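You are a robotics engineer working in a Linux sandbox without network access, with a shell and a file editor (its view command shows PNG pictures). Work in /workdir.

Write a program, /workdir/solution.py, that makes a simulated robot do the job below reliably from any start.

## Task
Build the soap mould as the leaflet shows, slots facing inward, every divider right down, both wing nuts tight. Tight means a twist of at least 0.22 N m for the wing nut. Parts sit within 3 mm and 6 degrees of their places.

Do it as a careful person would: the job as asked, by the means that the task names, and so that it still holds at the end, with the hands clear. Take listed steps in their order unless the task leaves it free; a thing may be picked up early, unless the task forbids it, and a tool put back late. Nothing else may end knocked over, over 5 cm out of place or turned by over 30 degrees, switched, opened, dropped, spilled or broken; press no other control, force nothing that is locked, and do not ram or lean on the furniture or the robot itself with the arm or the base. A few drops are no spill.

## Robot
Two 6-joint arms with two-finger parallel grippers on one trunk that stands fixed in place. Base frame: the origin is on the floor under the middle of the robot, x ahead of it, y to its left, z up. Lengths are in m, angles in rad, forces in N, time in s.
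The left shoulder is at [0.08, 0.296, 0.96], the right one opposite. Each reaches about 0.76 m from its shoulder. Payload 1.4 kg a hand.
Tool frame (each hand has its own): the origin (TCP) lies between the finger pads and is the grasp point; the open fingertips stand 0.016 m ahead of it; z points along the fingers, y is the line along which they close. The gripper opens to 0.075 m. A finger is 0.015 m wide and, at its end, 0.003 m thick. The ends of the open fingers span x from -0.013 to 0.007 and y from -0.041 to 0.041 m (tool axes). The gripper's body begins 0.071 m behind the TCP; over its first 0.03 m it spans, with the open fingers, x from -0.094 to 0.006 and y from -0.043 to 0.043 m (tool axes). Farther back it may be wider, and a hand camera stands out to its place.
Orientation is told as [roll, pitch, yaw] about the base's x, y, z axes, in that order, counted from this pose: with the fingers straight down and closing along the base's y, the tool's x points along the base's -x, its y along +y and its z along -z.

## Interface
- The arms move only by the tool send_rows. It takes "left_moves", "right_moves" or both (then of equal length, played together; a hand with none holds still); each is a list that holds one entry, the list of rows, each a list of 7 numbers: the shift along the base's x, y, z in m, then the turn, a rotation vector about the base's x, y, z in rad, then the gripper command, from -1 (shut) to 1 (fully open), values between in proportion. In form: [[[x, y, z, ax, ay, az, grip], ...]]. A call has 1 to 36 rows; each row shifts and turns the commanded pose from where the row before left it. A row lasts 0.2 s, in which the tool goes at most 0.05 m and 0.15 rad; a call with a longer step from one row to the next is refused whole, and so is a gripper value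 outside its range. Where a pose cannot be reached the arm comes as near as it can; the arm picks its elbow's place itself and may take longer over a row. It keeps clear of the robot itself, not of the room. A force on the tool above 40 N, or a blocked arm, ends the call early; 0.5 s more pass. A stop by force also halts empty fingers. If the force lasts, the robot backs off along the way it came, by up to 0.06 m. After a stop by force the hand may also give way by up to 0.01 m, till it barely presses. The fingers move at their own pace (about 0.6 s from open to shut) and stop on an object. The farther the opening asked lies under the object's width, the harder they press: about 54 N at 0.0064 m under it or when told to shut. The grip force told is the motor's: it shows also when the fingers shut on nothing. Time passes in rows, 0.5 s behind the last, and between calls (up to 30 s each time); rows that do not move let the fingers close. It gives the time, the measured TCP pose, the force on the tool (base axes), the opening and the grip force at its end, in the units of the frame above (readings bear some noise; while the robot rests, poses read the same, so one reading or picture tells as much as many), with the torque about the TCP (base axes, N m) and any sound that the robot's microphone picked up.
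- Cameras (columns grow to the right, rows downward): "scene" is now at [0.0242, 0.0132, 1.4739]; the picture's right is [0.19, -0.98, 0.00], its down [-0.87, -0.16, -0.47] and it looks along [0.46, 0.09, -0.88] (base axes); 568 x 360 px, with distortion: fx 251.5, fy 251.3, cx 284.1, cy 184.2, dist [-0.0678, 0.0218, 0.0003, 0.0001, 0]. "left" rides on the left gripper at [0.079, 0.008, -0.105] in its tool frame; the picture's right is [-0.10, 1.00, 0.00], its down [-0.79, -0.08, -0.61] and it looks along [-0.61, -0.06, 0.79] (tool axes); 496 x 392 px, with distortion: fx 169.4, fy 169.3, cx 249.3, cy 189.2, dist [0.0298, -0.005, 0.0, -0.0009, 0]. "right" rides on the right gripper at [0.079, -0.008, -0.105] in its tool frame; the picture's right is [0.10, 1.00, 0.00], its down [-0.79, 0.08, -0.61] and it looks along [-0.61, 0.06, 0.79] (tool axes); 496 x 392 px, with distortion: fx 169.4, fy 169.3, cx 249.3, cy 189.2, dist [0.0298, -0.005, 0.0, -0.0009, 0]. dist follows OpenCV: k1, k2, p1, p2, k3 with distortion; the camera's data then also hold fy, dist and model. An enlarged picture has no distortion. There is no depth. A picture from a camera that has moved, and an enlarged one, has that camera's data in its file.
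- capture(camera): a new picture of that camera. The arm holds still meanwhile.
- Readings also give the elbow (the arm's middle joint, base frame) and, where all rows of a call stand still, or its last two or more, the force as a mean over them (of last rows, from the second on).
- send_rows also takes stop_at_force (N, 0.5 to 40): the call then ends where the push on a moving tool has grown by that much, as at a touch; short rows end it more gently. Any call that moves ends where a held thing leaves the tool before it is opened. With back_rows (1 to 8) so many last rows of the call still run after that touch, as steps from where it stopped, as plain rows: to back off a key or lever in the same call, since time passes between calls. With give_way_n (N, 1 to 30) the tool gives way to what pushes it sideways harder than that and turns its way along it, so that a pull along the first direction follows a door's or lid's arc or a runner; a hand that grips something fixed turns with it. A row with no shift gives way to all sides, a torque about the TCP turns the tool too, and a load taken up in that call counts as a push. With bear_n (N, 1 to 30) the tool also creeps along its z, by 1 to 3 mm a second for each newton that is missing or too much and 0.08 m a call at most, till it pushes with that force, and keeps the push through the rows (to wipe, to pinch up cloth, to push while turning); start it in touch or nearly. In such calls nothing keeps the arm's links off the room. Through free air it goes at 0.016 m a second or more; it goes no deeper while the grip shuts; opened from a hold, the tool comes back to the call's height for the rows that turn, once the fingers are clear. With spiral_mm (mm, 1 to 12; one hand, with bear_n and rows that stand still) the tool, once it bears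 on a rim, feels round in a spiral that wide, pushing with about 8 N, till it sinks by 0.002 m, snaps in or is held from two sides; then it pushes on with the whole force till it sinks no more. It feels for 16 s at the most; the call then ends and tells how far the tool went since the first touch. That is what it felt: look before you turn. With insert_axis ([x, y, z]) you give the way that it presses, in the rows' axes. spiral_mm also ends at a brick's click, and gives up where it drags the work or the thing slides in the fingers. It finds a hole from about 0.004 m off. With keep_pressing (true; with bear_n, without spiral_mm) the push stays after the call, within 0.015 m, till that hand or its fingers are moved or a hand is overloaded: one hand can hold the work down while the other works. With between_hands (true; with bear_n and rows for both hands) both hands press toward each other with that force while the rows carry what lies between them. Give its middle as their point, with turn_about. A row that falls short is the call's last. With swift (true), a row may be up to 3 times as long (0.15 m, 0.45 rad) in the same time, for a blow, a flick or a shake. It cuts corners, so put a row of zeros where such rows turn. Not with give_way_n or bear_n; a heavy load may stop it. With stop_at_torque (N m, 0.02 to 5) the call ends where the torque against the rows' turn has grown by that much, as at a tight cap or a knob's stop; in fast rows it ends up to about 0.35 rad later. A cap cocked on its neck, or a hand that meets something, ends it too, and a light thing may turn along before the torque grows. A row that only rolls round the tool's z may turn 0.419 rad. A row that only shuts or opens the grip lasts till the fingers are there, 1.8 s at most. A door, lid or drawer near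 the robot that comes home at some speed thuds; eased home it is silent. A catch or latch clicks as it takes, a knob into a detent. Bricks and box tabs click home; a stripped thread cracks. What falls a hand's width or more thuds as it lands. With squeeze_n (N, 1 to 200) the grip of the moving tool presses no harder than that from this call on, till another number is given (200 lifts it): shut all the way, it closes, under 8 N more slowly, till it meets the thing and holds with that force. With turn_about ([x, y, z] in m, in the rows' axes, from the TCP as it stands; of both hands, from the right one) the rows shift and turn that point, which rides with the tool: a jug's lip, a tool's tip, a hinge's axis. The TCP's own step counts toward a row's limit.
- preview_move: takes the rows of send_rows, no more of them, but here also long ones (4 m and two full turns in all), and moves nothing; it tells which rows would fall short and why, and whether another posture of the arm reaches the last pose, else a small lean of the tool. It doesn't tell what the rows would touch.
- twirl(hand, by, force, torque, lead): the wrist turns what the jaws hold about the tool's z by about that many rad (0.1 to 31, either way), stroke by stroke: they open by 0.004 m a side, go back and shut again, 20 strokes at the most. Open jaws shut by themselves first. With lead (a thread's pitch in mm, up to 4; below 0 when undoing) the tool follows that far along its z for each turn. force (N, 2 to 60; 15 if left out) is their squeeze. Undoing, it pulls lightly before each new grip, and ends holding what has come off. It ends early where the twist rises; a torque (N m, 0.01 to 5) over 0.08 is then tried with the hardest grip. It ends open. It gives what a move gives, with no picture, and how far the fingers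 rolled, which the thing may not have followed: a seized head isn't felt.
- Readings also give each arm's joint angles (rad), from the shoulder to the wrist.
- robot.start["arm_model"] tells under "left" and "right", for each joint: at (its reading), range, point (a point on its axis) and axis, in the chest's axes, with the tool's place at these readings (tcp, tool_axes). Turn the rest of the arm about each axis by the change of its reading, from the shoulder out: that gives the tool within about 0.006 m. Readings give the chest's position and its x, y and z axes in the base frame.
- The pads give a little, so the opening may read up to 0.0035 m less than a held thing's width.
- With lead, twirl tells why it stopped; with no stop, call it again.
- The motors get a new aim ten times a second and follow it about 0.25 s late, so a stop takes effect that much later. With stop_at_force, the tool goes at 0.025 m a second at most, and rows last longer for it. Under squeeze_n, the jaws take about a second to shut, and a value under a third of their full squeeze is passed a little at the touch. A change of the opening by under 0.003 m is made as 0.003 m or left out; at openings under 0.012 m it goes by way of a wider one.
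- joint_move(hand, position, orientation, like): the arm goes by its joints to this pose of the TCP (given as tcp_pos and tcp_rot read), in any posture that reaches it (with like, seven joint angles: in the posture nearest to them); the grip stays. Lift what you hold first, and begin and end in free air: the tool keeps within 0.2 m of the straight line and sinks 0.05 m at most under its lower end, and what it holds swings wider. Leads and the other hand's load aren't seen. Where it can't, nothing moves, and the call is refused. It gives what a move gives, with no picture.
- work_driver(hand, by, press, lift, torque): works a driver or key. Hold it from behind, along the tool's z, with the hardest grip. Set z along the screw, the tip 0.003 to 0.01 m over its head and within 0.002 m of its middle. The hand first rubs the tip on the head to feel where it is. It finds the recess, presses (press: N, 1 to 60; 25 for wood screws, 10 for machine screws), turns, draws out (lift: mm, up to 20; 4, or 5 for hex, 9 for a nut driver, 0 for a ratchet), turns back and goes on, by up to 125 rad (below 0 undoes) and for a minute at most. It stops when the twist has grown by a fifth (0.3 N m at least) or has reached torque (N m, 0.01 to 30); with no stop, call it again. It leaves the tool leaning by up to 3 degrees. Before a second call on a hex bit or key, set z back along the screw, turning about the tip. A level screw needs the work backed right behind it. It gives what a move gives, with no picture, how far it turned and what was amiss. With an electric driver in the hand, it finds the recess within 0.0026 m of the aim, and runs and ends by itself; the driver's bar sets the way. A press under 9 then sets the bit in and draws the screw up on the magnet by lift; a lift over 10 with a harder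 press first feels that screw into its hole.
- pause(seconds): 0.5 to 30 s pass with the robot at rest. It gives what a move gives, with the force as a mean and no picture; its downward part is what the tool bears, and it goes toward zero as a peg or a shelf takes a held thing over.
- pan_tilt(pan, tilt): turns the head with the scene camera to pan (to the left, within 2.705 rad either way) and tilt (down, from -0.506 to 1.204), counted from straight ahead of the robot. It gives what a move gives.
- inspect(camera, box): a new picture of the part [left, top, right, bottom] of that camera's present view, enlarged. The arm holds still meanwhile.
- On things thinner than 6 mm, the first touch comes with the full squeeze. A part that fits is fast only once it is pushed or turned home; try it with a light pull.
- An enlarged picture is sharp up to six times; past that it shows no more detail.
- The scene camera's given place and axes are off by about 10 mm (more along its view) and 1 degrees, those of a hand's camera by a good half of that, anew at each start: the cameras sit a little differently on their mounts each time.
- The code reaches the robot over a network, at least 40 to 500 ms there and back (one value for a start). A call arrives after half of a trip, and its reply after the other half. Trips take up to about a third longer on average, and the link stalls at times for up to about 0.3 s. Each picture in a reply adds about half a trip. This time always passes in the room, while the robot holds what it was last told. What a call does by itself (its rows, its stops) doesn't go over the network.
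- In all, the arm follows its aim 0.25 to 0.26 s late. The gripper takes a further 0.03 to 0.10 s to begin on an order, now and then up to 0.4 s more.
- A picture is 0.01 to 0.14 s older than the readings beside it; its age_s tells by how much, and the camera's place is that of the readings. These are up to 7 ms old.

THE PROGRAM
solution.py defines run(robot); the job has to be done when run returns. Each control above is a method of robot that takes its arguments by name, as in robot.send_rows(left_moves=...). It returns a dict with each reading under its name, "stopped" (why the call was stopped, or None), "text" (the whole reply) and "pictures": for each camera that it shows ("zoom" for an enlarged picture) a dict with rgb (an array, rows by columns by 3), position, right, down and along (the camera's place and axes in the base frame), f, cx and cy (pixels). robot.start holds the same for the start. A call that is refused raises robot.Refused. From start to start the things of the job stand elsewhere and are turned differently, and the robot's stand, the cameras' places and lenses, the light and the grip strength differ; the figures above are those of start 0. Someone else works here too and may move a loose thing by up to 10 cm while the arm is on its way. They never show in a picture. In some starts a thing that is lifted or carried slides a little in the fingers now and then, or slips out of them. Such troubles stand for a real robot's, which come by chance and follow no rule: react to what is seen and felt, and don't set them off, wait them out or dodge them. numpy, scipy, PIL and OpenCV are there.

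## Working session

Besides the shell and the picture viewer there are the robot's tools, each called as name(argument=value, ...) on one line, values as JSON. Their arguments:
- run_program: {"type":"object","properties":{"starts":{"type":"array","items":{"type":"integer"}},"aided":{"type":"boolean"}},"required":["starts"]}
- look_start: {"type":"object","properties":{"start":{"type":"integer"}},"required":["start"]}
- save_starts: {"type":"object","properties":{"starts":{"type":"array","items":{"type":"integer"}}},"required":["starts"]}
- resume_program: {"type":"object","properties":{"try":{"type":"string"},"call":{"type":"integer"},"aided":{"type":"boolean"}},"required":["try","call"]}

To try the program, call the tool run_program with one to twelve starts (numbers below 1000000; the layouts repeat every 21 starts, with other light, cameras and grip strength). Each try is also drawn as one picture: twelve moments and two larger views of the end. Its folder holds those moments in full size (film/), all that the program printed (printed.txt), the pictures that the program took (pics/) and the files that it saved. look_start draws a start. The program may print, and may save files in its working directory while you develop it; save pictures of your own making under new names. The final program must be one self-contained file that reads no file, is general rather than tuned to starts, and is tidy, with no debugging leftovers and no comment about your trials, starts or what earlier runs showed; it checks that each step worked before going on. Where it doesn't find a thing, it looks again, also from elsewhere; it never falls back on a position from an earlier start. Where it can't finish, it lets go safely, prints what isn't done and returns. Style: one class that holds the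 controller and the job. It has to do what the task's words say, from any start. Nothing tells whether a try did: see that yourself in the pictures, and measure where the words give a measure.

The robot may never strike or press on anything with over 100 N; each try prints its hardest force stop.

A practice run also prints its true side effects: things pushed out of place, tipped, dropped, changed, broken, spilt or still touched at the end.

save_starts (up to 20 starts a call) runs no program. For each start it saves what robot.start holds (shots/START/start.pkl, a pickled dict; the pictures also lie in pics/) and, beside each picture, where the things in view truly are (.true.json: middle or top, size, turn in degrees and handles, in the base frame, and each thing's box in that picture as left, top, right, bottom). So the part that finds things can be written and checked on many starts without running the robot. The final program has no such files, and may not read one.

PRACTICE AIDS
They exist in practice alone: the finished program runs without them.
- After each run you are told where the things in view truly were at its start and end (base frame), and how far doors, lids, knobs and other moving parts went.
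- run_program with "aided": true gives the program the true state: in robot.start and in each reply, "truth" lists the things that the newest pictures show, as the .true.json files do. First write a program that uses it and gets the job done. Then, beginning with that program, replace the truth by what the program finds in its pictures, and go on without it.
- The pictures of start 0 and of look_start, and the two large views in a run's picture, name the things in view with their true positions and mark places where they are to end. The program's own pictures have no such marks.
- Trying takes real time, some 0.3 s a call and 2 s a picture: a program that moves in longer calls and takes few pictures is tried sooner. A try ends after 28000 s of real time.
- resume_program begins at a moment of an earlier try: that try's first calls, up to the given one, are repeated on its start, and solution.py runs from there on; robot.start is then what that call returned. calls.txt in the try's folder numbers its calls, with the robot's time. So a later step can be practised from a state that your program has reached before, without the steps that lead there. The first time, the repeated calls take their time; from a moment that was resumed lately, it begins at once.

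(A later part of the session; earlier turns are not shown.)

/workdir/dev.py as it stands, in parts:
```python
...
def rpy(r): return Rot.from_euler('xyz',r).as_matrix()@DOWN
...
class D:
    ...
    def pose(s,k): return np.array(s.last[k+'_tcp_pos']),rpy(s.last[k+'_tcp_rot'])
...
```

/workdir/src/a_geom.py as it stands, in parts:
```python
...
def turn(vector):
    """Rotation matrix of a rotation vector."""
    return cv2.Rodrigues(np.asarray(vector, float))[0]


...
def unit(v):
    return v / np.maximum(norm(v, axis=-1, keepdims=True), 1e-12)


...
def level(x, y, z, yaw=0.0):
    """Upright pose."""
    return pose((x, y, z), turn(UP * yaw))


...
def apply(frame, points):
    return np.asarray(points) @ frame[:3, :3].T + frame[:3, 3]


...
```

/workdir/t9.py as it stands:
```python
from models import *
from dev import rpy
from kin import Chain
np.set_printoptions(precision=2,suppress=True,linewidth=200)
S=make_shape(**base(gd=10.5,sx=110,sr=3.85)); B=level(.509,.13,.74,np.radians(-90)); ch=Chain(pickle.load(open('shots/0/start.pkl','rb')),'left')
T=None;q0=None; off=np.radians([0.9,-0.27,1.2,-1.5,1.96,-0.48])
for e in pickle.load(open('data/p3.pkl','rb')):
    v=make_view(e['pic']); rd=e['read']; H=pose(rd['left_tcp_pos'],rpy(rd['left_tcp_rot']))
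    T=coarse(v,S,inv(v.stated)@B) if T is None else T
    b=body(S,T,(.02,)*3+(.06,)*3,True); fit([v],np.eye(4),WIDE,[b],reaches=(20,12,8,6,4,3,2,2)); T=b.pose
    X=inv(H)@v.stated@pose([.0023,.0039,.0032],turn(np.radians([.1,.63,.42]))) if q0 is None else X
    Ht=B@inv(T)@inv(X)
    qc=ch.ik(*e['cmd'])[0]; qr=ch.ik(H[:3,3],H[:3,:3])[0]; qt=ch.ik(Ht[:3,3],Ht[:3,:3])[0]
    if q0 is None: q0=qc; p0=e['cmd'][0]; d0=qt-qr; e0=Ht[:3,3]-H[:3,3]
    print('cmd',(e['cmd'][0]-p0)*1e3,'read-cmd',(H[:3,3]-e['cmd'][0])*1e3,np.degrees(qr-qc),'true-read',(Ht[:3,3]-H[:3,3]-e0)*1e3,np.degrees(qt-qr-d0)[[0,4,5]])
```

```bash
cd /workdir; export OMP_NUM_THREADS=1 OPENBLAS_NUM_THREADS=1; python3 t9.py | tr -s ' '
```

```text
cmd [0. 0. 0.] read-cmd [0.96 1.34 2. ] [-0.13 -0.03 -0.41 0.36 0.26 0.24] true-read [0. 0. 0.] [0. 0. 0.]
cmd [0.24 0.76 0. ] read-cmd [ 0.32 -0.22 1.9 ] [ 0.09 -0.06 -0.33 0.31 0.29 0.4 ] true-read [0.38 0.8 0.14] [-0.12 -0.01 -0.06]
cmd [0.48 1.52 0. ] read-cmd [ 0.18 -0.48 1.8 ] [ 0.12 -0.07 -0.29 0.28 0.29 0.44] true-read [0.32 0.25 0.27] [-0.02 0.05 -0.06]
cmd [0.72 2.28 0. ] read-cmd [ 0.74 -0.34 1.7 ] [ 0.11 0.1 -0.55 0.41 0.34 0.32] true-read [-0.43 -0.46 0.37] [ 0.08 0. -0.05]
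cmd [0.96 3.04 0. ] read-cmd [ 0.3 -0.4 1.8] [ 0.14 -0.01 -0.4 0.37 0.33 0.23] true-read [-0.03 -1.02 0.33] [0.14 0.04 0.03]
cmd [1.2 3.8 0. ] read-cmd [ 0.26 -0.76 1.8 ] [ 0.19 0.01 -0.43 0.38 0.33 0.28] true-read [-0.19 -1.08 0.35] [0.17 0.07 0.03]
cmd [1.44 4.56 0. ] read-cmd [ 0.42 -0.92 1.7 ] [ 0.2 0.06 -0.49 0.39 0.34 0.29] true-read [-0.46 -1.31 0.55] [0.21 0.07 0.05]
cmd [1.2 3.8 0. ] read-cmd [ 0.66 -0.16 1.7 ] [ 0.1 0.06 -0.49 0.39 0.32 0.19] true-read [-0.4 -1.33 0.53] [0.21 0.08 0.05]
cmd [0.96 3.04 0. ] read-cmd [0.7 0.3 1.5] [ 0.04 -0.01 -0.32 0.25 0.28 0.02] true-read [-0.43 -1.1 0.62] [0.2 0.15 0.16]
cmd [0.72 2.28 0. ] read-cmd [0.44 0.36 1.4 ] [ 0.04 -0.07 -0.2 0.18 0.28 0.02] true-read [ 0.19 -0.36 0.61] [0.08 0.11 0.03]
cmd [0.48 1.52 0. ] read-cmd [0.58 0.72 1.4 ] [ 0. -0.01 -0.31 0.29 0.26 -0.13] true-read [0.27 0.08 0.54] [0.01 0.1 0.07]
cmd [0.24 0.76 0. ] read-cmd [0.82 0.68 1.8 ] [-0. 0.03 -0.47 0.41 0.26 -0.14] true-read [0.2 0.62 0.4 ] [-0.04 0.15 0.12]
cmd [0. 0. 0.] read-cmd [1.06 1.54 1.8 ] [-0.12 0.03 -0.46 0.41 0.24 -0.25] true-read [0.21 0.65 0.25] [-0.06 0.11 0.09]
cmd [-0.24 -0.76 0. ] read-cmd [0.7 1.6 1.6] [-0.11 -0.05 -0.28 0.31 0.24 -0.25] true-read [0.65 1.06 0.27] [-0.16 -0. -0.01]
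cmd [-0.48 -1.52 0. ] read-cmd [0.64 0.46 1.7 ] [-0.01 0.04 -0.45 0.41 0.15 -0.15] true-read [0.22 1. 0.08] [-0.09 0.1 0.01]
cmd [ 0.28 -1.76 0. ] read-cmd [-0.02 1. 1.6 ] [-0.05 -0.09 -0.21 0.36 0.15 -0.18] true-read [0.65 0.41 0.27] [-0.04 0.11 0.1 ]
cmd [ 1.04 -2. 0. ] read-cmd [-0.28 0.74 1.5 ] [-0.01 -0.19 -0.03 0.22 0.15 -0.15] true-read [0.2 0.92 0.38] [-0.09 0.1 0.04]
cmd [ 1.8 -2.24 0. ] read-cmd [0.46 0.48 1.3 ] [-0.02 -0.04 -0.22 0.21 0.17 0.02] true-read [0.3 0.78 0.56] [-0.06 0.13 -0.06]
cmd [ 2.56 -2.48 0. ] read-cmd [-0.3 0.72 1.3 ] [-0.02 -0.24 0.1 0.08 0.17 0.02] true-read [0.3 0.75 0.76] [-0.06 0.12 -0.05]
cmd [ 3.32 -2.72 0. ] read-cmd [0.44 0.76 1.7 ] [-0.05 -0.08 -0.25 0.27 0.16 -0.01] true-read [0.54 0.19 0.81] [0.01 0.17 0.06]
cmd [ 4.08 -2.96 0. ] read-cmd [0.48 0.3 1.6 ] [ 0.01 -0.04 -0.31 0.28 0.15 -0.07] true-read [0.72 0.46 0.53] [-0.02 0.24 0.15]
cmd [ 4.84 -3.2 0. ] read-cmd [0.62 1.04 1.9 ] [-0.06 -0.02 -0.4 0.4 0.22 -0.09] true-read [ 0.16 -0.13 0.78] [0.05 0.16 0.16]
cmd [ 4.08 -2.96 0. ] read-cmd [1.28 0.6 2. ] [-0.05 0.04 -0.53 0.36 0.2 -0.06] true-read [0.24 0.07 0.68] [0.03 0.18 0.14]
cmd [ 3.32 -2.72 0. ] read-cmd [1.64 0.26 1.6 ] [-0.01 0.29 -0.85 0.54 0.22 -0.03] true-read [0.29 0.23 0.76] [-0.01 0.14 0.13]
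cmd [ 2.56 -2.48 0. ] read-cmd [1.1 0.42 0.6 ] [ 0.01 0.36 -0.74 0.53 0.26 -0.02] true-read [0.39 0.44 0.46] [-0.07 0.04 0.06]
cmd [ 1.8 -2.24 0. ] read-cmd [1.86 0.18 0.6 ] [ 0. 0.56 -1.07 0.66 0.26 -0.02] true-read [0.34 0.45 0.37] [-0.06 0.05 0.06]
cmd [ 1.04 -2. 0. ] read-cmd [ 0.82 0.44 -1.1 ] [-0.01 0.68 -0.88 0.65 0.21 -0.04] true-read [0.23 0.58 0.26] [-0.05 0.1 0.06]
cmd [ 0.28 -1.76 0. ] read-cmd [ 0.78 0.6 -1.9 ] [-0.01 0.81 -0.9 0.66 0.23 -0.06] true-read [0.34 0.54 0.16] [-0.07 0.03 0.02]
cmd [-0.48 -1.52 0. ] read-cmd [ 0.64 0.36 -1.9 ] [ 0.02 0.79 -0.87 0.65 0.23 -0.02] true-read [ 0.51 0.79 -0.05] [-0.1 0.06 -0.01]
cmd [-1.24 -1.28 0. ] read-cmd [ 0.6 0.32 -1.9 ] [ 0.03 0.79 -0.86 0.64 0.24 -0.02] true-read [ 0.54 0.92 -0.11] [-0.12 0.02 -0.06]
cmd [-1.24 -1.28 0.8 ] read-cmd [ 0.2 0.52 -2. ] [ 0.02 0.68 -0.66 0.55 0.23 -0.02] true-read [ 0.28 0.87 -0.06] [-0.09 0.05 -0.02]
cmd [-1.24 -1.28 1.6 ] read-cmd [ 0.3 0.72 -2.9 ] [-0.01 0.73 -0.53 0.37 0.23 -0.05] true-read [0.21 0.71 0.1 ] [-0.08 0.03 -0.01]
cmd [-1.24 -1.28 2.4 ] read-cmd [ 0.3 1.12 -3.3 ] [-0.06 0.71 -0.41 0.27 0.24 0.01] true-read [-0.16 0.38 -0.39] [-0.01 0.06 -0.04]
cmd [-1.24 -1.28 3.2 ] read-cmd [ 0.2 0.92 -4.4 ] [-0.03 0.75 -0.22 0.04 0.23 -0.07] true-read [ 0.01 0.63 -0.1 ] [-0.06 0.04 0.03]
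cmd [-1.24 -1.28 4. ] read-cmd [-0.9 1.62 -4.8 ] [-0.1 0.72 -0.07 0.17 0.17 -0.04] true-read [ 0.16 0.29 -0.23] [-0. 0.07 -0.03]
cmd [-1.24 -1.28 4.8 ] read-cmd [-0.7 1.02 -5.1 ] [-0.03 0.88 -0.26 0.26 0.17 -0.08] true-read [ 0.07 0.8 -0.01] [-0.06 0.09 0.04]
cmd [-1.24 -1.28 5.6 ] read-cmd [-0.8 1.02 -4.9 ] [-0.02 0.84 -0.25 0.28 0.17 -0.07] true-read [ 0.33 0.82 -0.34] [-0.08 0.07 0.01]
cmd [-1.24 -1.28 4.8 ] read-cmd [-0.8 1.02 -4.1 ] [-0.02 0.81 -0.39 0.45 0.17 -0.07] true-read [ 0.28 0.87 -0.36] [-0.09 0.05 -0.01]
cmd [-1.24 -1.28 4. ] read-cmd [-0.8 1.02 -3.4 ] [-0.02 0.78 -0.5 0.59 0.17 -0.07] true-read [ 0.24 0.78 -0.19] [-0.07 0.08 0.02]
cmd [-1.24 -1.28 3.2 ] read-cmd [-0.4 0.62 -2. ] [ 0.03 0.53 -0.41 0.45 0.24 -0.01] true-read [ 0.33 0.94 -0.23] [-0.11 0.03 -0.01]
cmd [-1.24 -1.28 2.4 ] read-cmd [-0.2 0.62 -1.6 ] [ 0.02 0.56 -0.56 0.56 0.23 -0.02] true-read [0.31 0.91 0.13] [-0.11 0.02 -0.03]
cmd [-1.24 -1.28 1.6 ] read-cmd [ 0.4 0.92 -0.9 ] [-0.06 0.42 -0.48 0.4 0.19 0.02] true-read [ 0.16 0.34 -0.1 ] [-0.01 0.08 -0.02]
cmd [-1.24 -1.28 0.8 ] read-cmd [ 0.8 1.32 -1.3 ] [-0.12 0.62 -0.71 0.55 0.21 -0.04] true-read [-0.02 -0.1 0.36] [0.04 0.08 0.04]
cmd [-1.24 -1.28 0. ] read-cmd [ 0.5 0.22 -0.2 ] [ 0.02 0.46 -0.72 0.59 0.2 0.05] true-read [0.22 0.97 0.07] [-0.09 0.09 -0.04]
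cmd [-1.24 -1.28 -0.8 ] read-cmd [0.9 0.02 0.2 ] [ 0.04 0.43 -0.75 0.54 0.23 0.07] true-read [ 0.27 1.07 -0.04] [-0.12 0.03 -0.09]
cmd [ 1.76 8.22 -0.8 ] read-cmd [-0.1 -2.18 -0.7 ] [ 0.34 0.39 -0.49 0.31 0.23 0.36] true-read [-0.34 -0.87 -0.22] [ 0.11 -0.03 -0.05]
cmd [-1.24 -1.28 -0.8 ] read-cmd [ 0.9 1.52 -0.7 ] [-0.2 0.39 -0.48 0.35 0.02 -0.18] true-read [0.33 0.99 0.01] [-0.13 0.01 -0.05]
cmd [ 8.26 -4.28 -0.8 ] read-cmd [-0. 0.12 2.2 ] [ 0.02 -0.2 -0.16 0.26 0.09 0. ] true-read [ 0.88 -0.06 0.97] [0. 0.17 0.21]
cmd [-1.24 -1.28 -0.8 ] read-cmd [-0.2 0.72 -2.5 ] [-0.07 0.76 -0.68 0.64 0.04 -0. ] true-read [ 0.14 -0.02 -0.55] [ 0.01 0. -0.02]
cmd [-1.24 -1.28 9.2 ] read-cmd [-1.6 0.42 -5. ] [0.03 0.6 0.17 0.01 0.06 0.04] true-read [0.29 0.65 0.41] [-0.08 -0. -0.06]
cmd [-1.24 -1.28 -0.8 ] read-cmd [0.3 0.02 0.6 ] [ 0. 0.25 -0.55 0.5 0.04 -0.03] true-read [0.14 0.39 0.15] [-0.04 0.02 0.02]
cmd [-1.24 -1.28 -5.8 ] read-cmd [ 0.2 -0.28 1.5 ] [ 0.03 0.08 -0.49 0.49 0.02 0.01] true-read [0.17 0.73 0.23] [-0.07 0.05 -0.01]
cmd [ -1.24 -1.28 -10.8 ] read-cmd [0.7 0.02 3.9 ] [ 0.01 -0.14 -0.67 0.7 0.09 -0.01] true-read [0.42 0.12 0.22] [-0.03 -0. 0.04]
```

```bash
cd /workdir
cat > src/b_arm.py <<'EOF'


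# ------------------------------------------------------------------ arms

JOINT_AXES = np.eye(3)[[2, 1, 1, 1, 2, 0]]
STRAIGHT = np.array([0, 0, np.pi / 2, 0, np.pi / 2, 0])
REAL_JOINTS = [0, 1, 3, 4, 5, 6]


def make_chain(model, chest):
    """An arm's links in the posture with a level forearm, from which all joint angles are counted here."""
    now, ranges, points, axes = (np.array(model[key], float)[REAL_JOINTS] for key in ("at", "range", "point", "axis"))
    points, axes, carry = points + chest, unit(axes), np.eye(4)
    for k in range(6):
        points[k], axes[k] = apply(carry, points[k]), carry[:3, :3] @ axes[k]
        carry = pose(points[k], turn(axes[k] * (STRAIGHT[k] - now[k]))) @ pose(-points[k]) @ carry
    sign = np.sign((axes * JOINT_AXES).sum(1))
    points[:, 1], points[4:, 0], points[4:, 2] = points[0, 1], points[4, 0], points[3, 2]
    tcp = apply(carry, np.array(model["tcp"]) + chest)
    tool = pose((tcp[0], points[0, 1], tcp[2]), (carry[:3, :3] @ np.array(model["tool_axes"]).T).round())
    limits = np.sort((ranges - STRAIGHT[:, None]) * sign[:, None], 1)
    return Record(points=points, tool=tool, limits=limits)


def forward(chain, angles):
    """The tool's pose, and the point and axis of each joint."""
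    carry, points, axes = np.eye(4), [], []
    for point, axis, angle in zip(chain.points, JOINT_AXES, angles):
        points.append(apply(carry, point))
        axes.append(carry[:3, :3] @ axis)
        carry = carry @ pose(point, turn(axis * angle)) @ pose(-point)
    return carry @ chain.tool, np.array(points), np.array(axes)


def inverse(chain, tools):
    """Joint angles for one or many tool poses, and how far they stay from the arm's limits (rad)."""
    root, shoulder, elbow, wrist, centre = chain.points[:5]
    axes = tools[..., :3, :3] @ chain.tool[:3, :3].T
    reach = tools[..., :3, 3] - axes @ (chain.tool[:3, 3] - centre)
    x, y = reach[..., 0] - root[0], reach[..., 1] - root[1]
    swing = np.arctan2(y, x)
    cos, sin = np.cos(swing)[..., None], np.sin(swing)[..., None]
    ahead, aside = cos * axes[..., 0, :] + sin * axes[..., 1, :], cos * axes[..., 1, :] - sin * axes[..., 0, :]
    pitch = np.arctan2(-axes[..., 2, 0], ahead[..., 0])
    pitch = np.where(pitch < -np.pi / 2, pitch + 2 * np.pi, pitch)
    bend, roll = np.arcsin(aside[..., 0].clip(-1, 1)), np.arctan2(-aside[..., 2], aside[..., 1])
    upper, lower = (complex(*link[[0, 2]]) for link in (elbow - shoulder, wrist - elbow))
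    span = (np.hypot(x, y) + root[0] - shoulder[0] + 1j * (reach[..., 2] - shoulder[2])
            - (centre[0] - wrist[0]) * np.exp(-1j * pitch))
    fold = (np.abs(span) ** 2 - abs(upper) ** 2 - abs(lower) ** 2) / (2 * abs(upper) * abs(lower))
    third = np.arccos(fold.clip(-1, 1)) + np.angle(lower / upper)
    second = np.angle((upper + lower * np.exp(-1j * third)) / span)
    angles = np.stack([swing, second, third, pitch - second - third, bend, roll], -1)
    room = np.minimum(angles - chain.limits[:, 0], chain.limits[:, 1] - angles).min(-1)
    return angles, np.minimum(room, 3 * (0.99 - np.abs(fold)))
EOF
cat > t10.py <<'EOF'
from lib import *
import json
from dev import rpy
np.set_printoptions(precision=3,suppress=True,linewidth=200)
def truth(s):
    T={}
    for c in ['scene','left','right']:
        for t in json.load(open(f'shots/{s}/pics/000_{c}.true.json'))['things']: T[(t['name'],tuple(t['centre']))]=t
    return [T[k] for k in sorted(T)]
if __name__=='__main__':
 for s in range(20):
    d=pickle.load(open(f'shots/{s}/start.pkl','rb')); ch={k:make_chain(d['arm_model'][k],np.array(d['chest position'])) for k in('left','right')}
    if s<1:
      for k in ch:
        H=pose(d[k+'_tcp_pos'],rpy(d[k+'_tcp_rot'])); q,m=inverse(ch[k],H); print(q+STRAIGHT,d[k+'_joint angles'],m,gap(forward(ch[k],q)[0],H),ch[k].limits.ravel())
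    line=''
    for t in truth(s):
        n=t['name']
        if n not in('long mould side','short mould end','clamp bar','long divider','cross divider'): continue
        yaw=np.radians(t['yaw']+(90 if n=='clamp bar' else 0)); half={'long mould side':.06,'short mould end':.03,'clamp bar':.04,'long divider':.06,'cross divider':.0}[n]
        P=level(t['centre'][0],t['centre'][1],t['foot_top_z'][1]-0.002,yaw); best=None
        for slop in (0,15,30,45,60):
          for tl in (0,10,20,30,40,50):
            G=np.array([P@pose((x,0,0),turn(UP*(f+sl*slop*DEG))@turn([0,a*tl*DEG,0])@FINGERS_DOWN) for x in(-half,0,half) for f in(0,np.pi) for a in(1,-1) for sl in(1,-1)])
            U=G.copy();U[:,2,3]+=0.04
            m=max(np.minimum(inverse(c,G)[1],inverse(c,U)[1]).max() for c in ch.values())
            if m>0.08: best=(slop,tl);break
          if best:break
        if best is None or best[0]>0 or best[1]>20: line+=f" {n.split()[0]}-{n.split()[-1]}{t['centre'][:2]}:{best}"
    print(s,line)
EOF
python3 t10.py
```

```text
[-0.221  0.148  1.658  1.338  1.57  -0.221] [0.222, 0.148, 0.0, 1.658, 1.337, 1.571, 0.222] 0.19810991493862717 [ 0.  0. -0. -0. -0. -0.] [-3.019  2.583 -1.536  2.059 -1.536  1.484 -1.536  1.536 -1.536  1.536 -2.059  2.059]
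[-0.443  0.091  1.73   1.318  1.559 -0.441] [-0.443, 0.091, 0.0, 1.731, 1.318, 1.583, -0.442] 0.21742619434580668 [-0. -0. -0. -0. -0. -0.] [-2.583  3.019 -1.536  2.059 -1.536  1.484 -1.536  1.536 -1.536  1.536 -2.059  2.059]
0  long-side[0.65, 0.533]:(0, 30) short-end[0.625, 0.277]:(15, 10)
1 
2 
3 
4  clamp-bar[0.712, 0.425]:(15, 50) long-divider[0.58, -0.146]:(0, 50)
5  short-end[0.632, 0.16]:(0, 30)
6 
7  clamp-bar[0.6, 0.273]:(15, 10)
8  clamp-bar[0.649, 0.369]:(15, 40) short-end[0.657, 0.478]:(0, 30)
9  cross-divider[0.58, -0.178]:(15, 10) long-divider[0.612, -0.168]:(15, 30) short-end[0.645, 0.436]:(30, 50) short-end[0.721, 0.38]:(60, 50)
10  clamp-bar[0.685, 0.204]:(0, 40) cross-divider[0.584, -0.359]:(15, 0) cross-divider[0.618, -0.363]:(30, 20) cross-divider[0.652, -0.366]:(30, 40) long-divider[0.685, -0.37]:(45, 50) short-end[0.691, 0.075]:None
11  clamp-bar[0.711, 0.338]:(30, 50)
12  short-end[0.632, 0.437]:(15, 30)
13  clamp-bar[0.627, 0.01]:(0, 30) long-divider[0.563, -0.115]:(0, 40) short-end[0.63, 0.326]:(15, 20) short-end[0.686, 0.53]:(30, 50)
14  clamp-bar[0.641, 0.468]:(0, 30) short-end[0.683, 0.183]:(45, 50)
15 
16  clamp-bar[0.646, 0.31]:(30, 30) short-end[0.706, 0.387]:(60, 50) short-end[0.723, 0.175]:(45, 50)
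17  clamp-bar[0.707, 0.195]:(60, 50) long-divider[0.614, -0.374]:(0, 30)
18 
19  clamp-bar[0.699, 0.34]:(0, 50)
```

```bash
cd /workdir && ls -la . src data runs v | head -150
```

```text
.:
total 128
drwxr-xr-x 10 agent agent 4096 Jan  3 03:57 .
drwxr-xr-x 22 root  root  4096 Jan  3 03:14 ..
drwxr-xr-x  2 agent agent 4096 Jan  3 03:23 __pycache__
drwxr-xr-x  2 agent agent 4096 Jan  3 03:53 data
-rw-r--r--  1 agent agent 2367 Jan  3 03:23 dev.py
-rw-r--r--  1 agent agent 4708 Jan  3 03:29 fit0.py
-rw-r--r--  1 agent agent 2227 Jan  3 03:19 kin.py
-rw-r--r--  1 agent agent 4154 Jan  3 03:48 lib.py
-rw-r--r--  1 agent agent 1494 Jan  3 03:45 models.py
-rw-r--r--  1 agent agent  611 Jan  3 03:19 mont.py
drwxr-xr-x  2 agent agent 4096 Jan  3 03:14 pics
drwxr-xr-x  8 agent agent 4096 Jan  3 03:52 runs
drwxr-xr-x 22 agent agent 4096 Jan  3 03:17 shots
-rw-r--r--  1 agent agent 1647 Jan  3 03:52 solution.py
drwxr-xr-x  2 agent agent 4096 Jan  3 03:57 src
drwxr-xr-x  3 agent agent 4096 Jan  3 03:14 start0
-rw-r--r--  1 agent agent 1016 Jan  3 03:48 t1.py
-rw-r--r--  1 agent agent 1720 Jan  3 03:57 t10.py
-rw-r--r--  1 agent agent 1296 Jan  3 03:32 t2.py
-rw-r--r--  1 agent agent 1939 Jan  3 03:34 t3.py
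-rw-r--r--  1 agent agent 1271 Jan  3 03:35 t4.py
-rw-r--r--  1 agent agent 1669 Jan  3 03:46 t5.py
-rw-r--r--  1 agent agent  669 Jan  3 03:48 t6.py
-rw-r--r--  1 agent agent 1301 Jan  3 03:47 t7.py
-rw-r--r--  1 agent agent 2790 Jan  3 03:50 t8.py
-rw-r--r--  1 agent agent 1081 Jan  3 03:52 t9.py
drwxr-xr-x  2 agent agent 4096 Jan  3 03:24 v
-rw-r--r--  1 agent agent 4806 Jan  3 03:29 vis.py

data:
total 101192
drwxr-xr-x  2 agent agent     4096 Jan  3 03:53 .
drwxr-xr-x 10 agent agent     4096 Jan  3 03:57 ..
-rw-r--r--  1 agent agent   308697 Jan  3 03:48 cal.pkl
-rw-r--r--  1 agent agent 13932747 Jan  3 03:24 p1.pkl
-rw-r--r--  1 agent agent 29200158 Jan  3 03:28 p2_484.pkl
-rw-r--r--  1 agent agent 29203224 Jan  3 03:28 p2_509.pkl
-rw-r--r--  1 agent agent 30958374 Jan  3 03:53 p3.pkl

runs:
total 32
drwxr-xr-x  8 agent agent 4096 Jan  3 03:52 .
drwxr-xr-x 10 agent agent 4096 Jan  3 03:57 ..
drwxr-xr-x  3 agent agent 4096 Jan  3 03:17 002_start1
drwxr-xr-x  4 agent agent 4096 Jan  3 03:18 003_start0
drwxr-xr-x  4 agent agent 4096 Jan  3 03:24 004_start0
drwxr-xr-x  4 agent agent 4096 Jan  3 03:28 005_start0
drwxr-xr-x  4 agent agent 4096 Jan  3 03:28 005_start2
drwxr-xr-x  4 agent agent 4096 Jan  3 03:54 006_start0

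src:
total 32
drwxr-xr-x  2 agent agent 4096 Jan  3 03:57 .
drwxr-xr-x 10 agent agent 4096 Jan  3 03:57 ..
-rw-r--r--  1 agent agent 5941 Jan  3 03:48 a_geom.py
-rw-r--r--  1 agent agent 3094 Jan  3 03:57 b_arm.py
-rw-r--r--  1 agent agent 9747 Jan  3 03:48 c_vision.py

v:
total 9260
drwxr-xr-x  2 agent agent    4096 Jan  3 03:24 .
drwxr-xr-x 10 agent agent    4096 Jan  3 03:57 ..
-rw-r--r--  1 agent agent  831485 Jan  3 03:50 m.png
-rw-r--r--  1 agent agent 2966589 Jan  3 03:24 m2.png
-rw-r--r--  1 agent agent 2724248 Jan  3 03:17 scenes0.png
-rw-r--r--  1 agent agent 2943262 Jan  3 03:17 scenes1.png
```

```bash
cd /workdir && cat src/a_geom.py src/b_arm.py
```

```text
"""Builds the guest soap mould with two arms, guided by the hand cameras."""
from types import SimpleNamespace as Record

import cv2
import numpy as np
from numpy.linalg import inv, norm
from scipy.spatial import ConvexHull
from scipy.spatial.transform import Rotation

MM = 1e-3
DEG = np.pi / 180
TABLE = 0.74
UP = np.array([0.0, 0.0, 1.0])
FINGERS_DOWN = np.diag([-1.0, 1.0, -1.0])
GREEN, GREY, WHITE, LIGHT, DARK, GOLD, PURPLE = (1 << bit for bit in range(7))


# ------------------------------------------------------------------ poses

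def turn(vector):
    """Rotation matrix of a rotation vector."""
    return cv2.Rodrigues(np.asarray(vector, float))[0]


def turn_of(matrix):
    """Rotation vector of a rotation matrix or a pose."""
    return Rotation.from_matrix(matrix[:3, :3]).as_rotvec()


def unit(v):
    return v / np.maximum(norm(v, axis=-1, keepdims=True), 1e-12)


def pose(place=(0, 0, 0), axes=np.eye(3)):
    result = np.eye(4)
    result[:3, :3], result[:3, 3] = axes, place
    return result


def level(x, y, z, yaw=0.0):
    """Upright pose."""
    return pose((x, y, z), turn(UP * yaw))


def yaw_of(frame):
    return np.arctan2(frame[1, 0], frame[0, 0])


def wrap(angle, period=2 * np.pi):
    return (angle + period / 2) % period - period / 2


def apply(frame, points):
    return np.asarray(points) @ frame[:3, :3].T + frame[:3, 3]


def moved(frame, shift=(0, 0, 0), spin=(0, 0, 0)):
    """The pose shifted, and turned about its own origin, in the outer axes."""
    return pose(frame[:3, 3] + shift, turn(spin) @ frame[:3, :3])


def gap(start, end):
    """Shift and turn that lead from one pose to another, in the outer axes."""
    return np.r_[end[:3, 3] - start[:3, 3], turn_of(end[:3, :3] @ start[:3, :3].T)]


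# ------------------------------------------------------------------ shapes

def box(x0, x1, y0, y1, z0, z1):
    return np.array([[x, y, z] for x in (x0, x1) for y in (y0, y1) for z in (z0, z1)], float)


def rod(x, radius, z0, z1, sides=16):
    angles = np.arange(sides) * 2 * np.pi / sides
    radius *= (1 + 1 / np.cos(np.pi / sides)) / 2
    return np.array([[x + radius * np.cos(a), radius * np.sin(a), z] for a in angles for z in (z0, z1)])


def hull_planes(corners):
    planes = ConvexHull(corners).equations
    return planes[np.sort(np.unique(planes.round(6) + 0.0, axis=0, return_index=True)[1])]


def depth_in(planes, points):
    """How deep each point lies in a union of convex solids; negative outside."""
    heights = points @ planes[..., :3].reshape(-1, 3).T + planes[..., 3].ravel()
    return -heights.reshape(len(points), *planes.shape[:2]).max(2).min(1)


def make_shape(colour, solids, rings=(), metal=(), step=3.0):
    """A union of convex solids (corners in mm) with points sampled along its edges.

    rings are rims of holes as (z, radius, side); metal names the solids of no set colour.
    """
    faces = [hull_planes(corners) for corners in solids]
    most = max(map(len, faces))
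    planes = np.array([np.vstack([f] + [f[:1]] * (most - len(f))) for f in faces])
    rows = []
    for index, (corners, face) in enumerate(zip(solids, faces)):
        touches = np.abs(corners @ face[:, :3].T + face[:, 3]) < 1e-3
        for a, b in zip(*np.tril_indices(len(face), -1)):
            ends = np.flatnonzero(touches[:, a] & touches[:, b])
            if len(ends) > 1:
                first, run = corners[ends[0]], corners[ends[-1]] - corners[ends[0]]
                count = max(1, round(norm(run) / step))
                rows += [np.r_[first + t * run, unit(run), face[a, :3], face[b, :3], index, ends[0], ends[-1], t]
                         for t in (np.arange(count) + 0.5) / count]
    rows = np.array(rows)
    at, along, one, two, source = np.split(rows, [3, 6, 9, 12], 1)
    corner = (one * two).sum(1)
    filled = [depth_in(planes, at + 0.05 * way) > 0 for way in (one + two, one - two, two - one)]
    filled[1:] = [np.where(np.abs(corner) > 0.05, filled[0], f) for f in filled[1:]]
    convex = ~(filled[0] | filled[1] | filled[2])
    keep = convex | (filled[0] & (filled[1] != filled[2]))
    out = unit(np.where(convex[:, None], one + two, np.where(filled[1][:, None], two - one, one - two)))
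    table = np.c_[at * MM, along, one, two, out, convex, corner > 0.8, np.isin(source[:, 0], metal)][keep]
    for z, radius, side in rings:
        for a in np.arange(16) * np.pi / 8:
            spoke = np.array([np.cos(a), np.sin(a), 0])
            row = np.r_[(radius * spoke + z * UP) * MM, np.cross(UP, spoke), np.tile(side * UP, 3), 0, 0, 0]
            table = np.vstack([table, row])
    planes[..., 3] *= MM
    corners = np.vstack(solids) * MM
    return Record(colour=colour, planes=planes, solids=[s * MM for s in solids], source=source[keep],
                  low=corners.min(0), high=corners.max(0),
                  at=table[:, 0:3], along=table[:, 3:6], one=table[:, 6:9], two=table[:, 9:12], out=table[:, 12:15],
                  convex=table[:, 15] > 0, round=table[:, 16] > 0, metal=table[:, 17] > 0)


def crossed(shape, points, eye):
    """Which of the lines from the points to the eye pass through the shape (all in its frame)."""
    result = np.zeros(len(points), bool)
    run = eye - points
    run[np.abs(run) < 1e-12] = 1e-12
    a, b = (shape.low - points) / run, (shape.high - points) / run
    near = np.flatnonzero(np.minimum(a, b).max(1).clip(0) < np.maximum(a, b).min(1).clip(None, 1))
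    if len(near):
        normals = shape.planes[..., :3].reshape(-1, 3).T
        size = (len(near), *shape.planes.shape[:2])
        height = (points[near] @ normals).reshape(size) + shape.planes[..., 3]
        slope = (run[near] @ normals).reshape(size)
        slope[np.abs(slope) < 1e-12] = 1e-12
        cut = -height / slope
        enter, leave = np.where(slope < 0, cut, 0).max(2), np.where(slope > 0, cut, 1).min(2)
        result[near] = (enter.clip(0) < leave.clip(None, 1)).any(1)
    return result


# ------------------------------------------------------------------ arms

JOINT_AXES = np.eye(3)[[2, 1, 1, 1, 2, 0]]
STRAIGHT = np.array([0, 0, np.pi / 2, 0, np.pi / 2, 0])
REAL_JOINTS = [0, 1, 3, 4, 5, 6]


def make_chain(model, chest):
    """An arm's links in the posture with a level forearm, from which all joint angles are counted here."""
    now, ranges, points, axes = (np.array(model[key], float)[REAL_JOINTS] for key in ("at", "range", "point", "axis"))
    points, axes, carry = points + chest, unit(axes), np.eye(4)
    for k in range(6):
        points[k], axes[k] = apply(carry, points[k]), carry[:3, :3] @ axes[k]
        carry = pose(points[k], turn(axes[k] * (STRAIGHT[k] - now[k]))) @ pose(-points[k]) @ carry
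    sign = np.sign((axes * JOINT_AXES).sum(1))
    points[:, 1], points[4:, 0], points[4:, 2] = points[0, 1], points[4, 0], points[3, 2]
    tcp = apply(carry, np.array(model["tcp"]) + chest)
    tool = pose((tcp[0], points[0, 1], tcp[2]), (carry[:3, :3] @ np.array(model["tool_axes"]).T).round())
    limits = np.sort((ranges - STRAIGHT[:, None]) * sign[:, None], 1)
    return Record(points=points, tool=tool, limits=limits)


def forward(chain, angles):
    """The tool's pose, and the point and axis of each joint."""
    carry, points, axes = np.eye(4), [], []
    for point, axis, angle in zip(chain.points, JOINT_AXES, angles):
        points.append(apply(carry, point))
        axes.append(carry[:3, :3] @ axis)
        carry = carry @ pose(point, turn(axis * angle)) @ pose(-point)
    return carry @ chain.tool, np.array(points), np.array(axes)


def inverse(chain, tools):
    """Joint angles for one or many tool poses, and how far they stay from the arm's limits (rad)."""
    root, shoulder, elbow, wrist, centre = chain.points[:5]
    axes = tools[..., :3, :3] @ chain.tool[:3, :3].T
    reach = tools[..., :3, 3] - axes @ (chain.tool[:3, 3] - centre)
    x, y = reach[..., 0] - root[0], reach[..., 1] - root[1]
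    swing = np.arctan2(y, x)
    cos, sin = np.cos(swing)[..., None], np.sin(swing)[..., None]
    ahead, aside = cos * axes[..., 0, :] + sin * axes[..., 1, :], cos * axes[..., 1, :] - sin * axes[..., 0, :]
    pitch = np.arctan2(-axes[..., 2, 0], ahead[..., 0])
    pitch = np.where(pitch < -np.pi / 2, pitch + 2 * np.pi, pitch)
    bend, roll = np.arcsin(aside[..., 0].clip(-1, 1)), np.arctan2(-aside[..., 2], aside[..., 1])
    upper, lower = (complex(*link[[0, 2]]) for link in (elbow - shoulder, wrist - elbow))
    span = (np.hypot(x, y) + root[0] - shoulder[0] + 1j * (reach[..., 2] - shoulder[2])
            - (centre[0] - wrist[0]) * np.exp(-1j * pitch))
    fold = (np.abs(span) ** 2 - abs(upper) ** 2 - abs(lower) ** 2) / (2 * abs(upper) * abs(lower))
    third = np.arccos(fold.clip(-1, 1)) + np.angle(lower / upper)
    second = np.angle((upper + lower * np.exp(-1j * third)) / span)
    angles = np.stack([swing, second, third, pitch - second - third, bend, roll], -1)
    room = np.minimum(angles - chain.limits[:, 0], chain.limits[:, 1] - angles).min(-1)
    return angles, np.minimum(room, 3 * (0.99 - np.abs(fold)))
```

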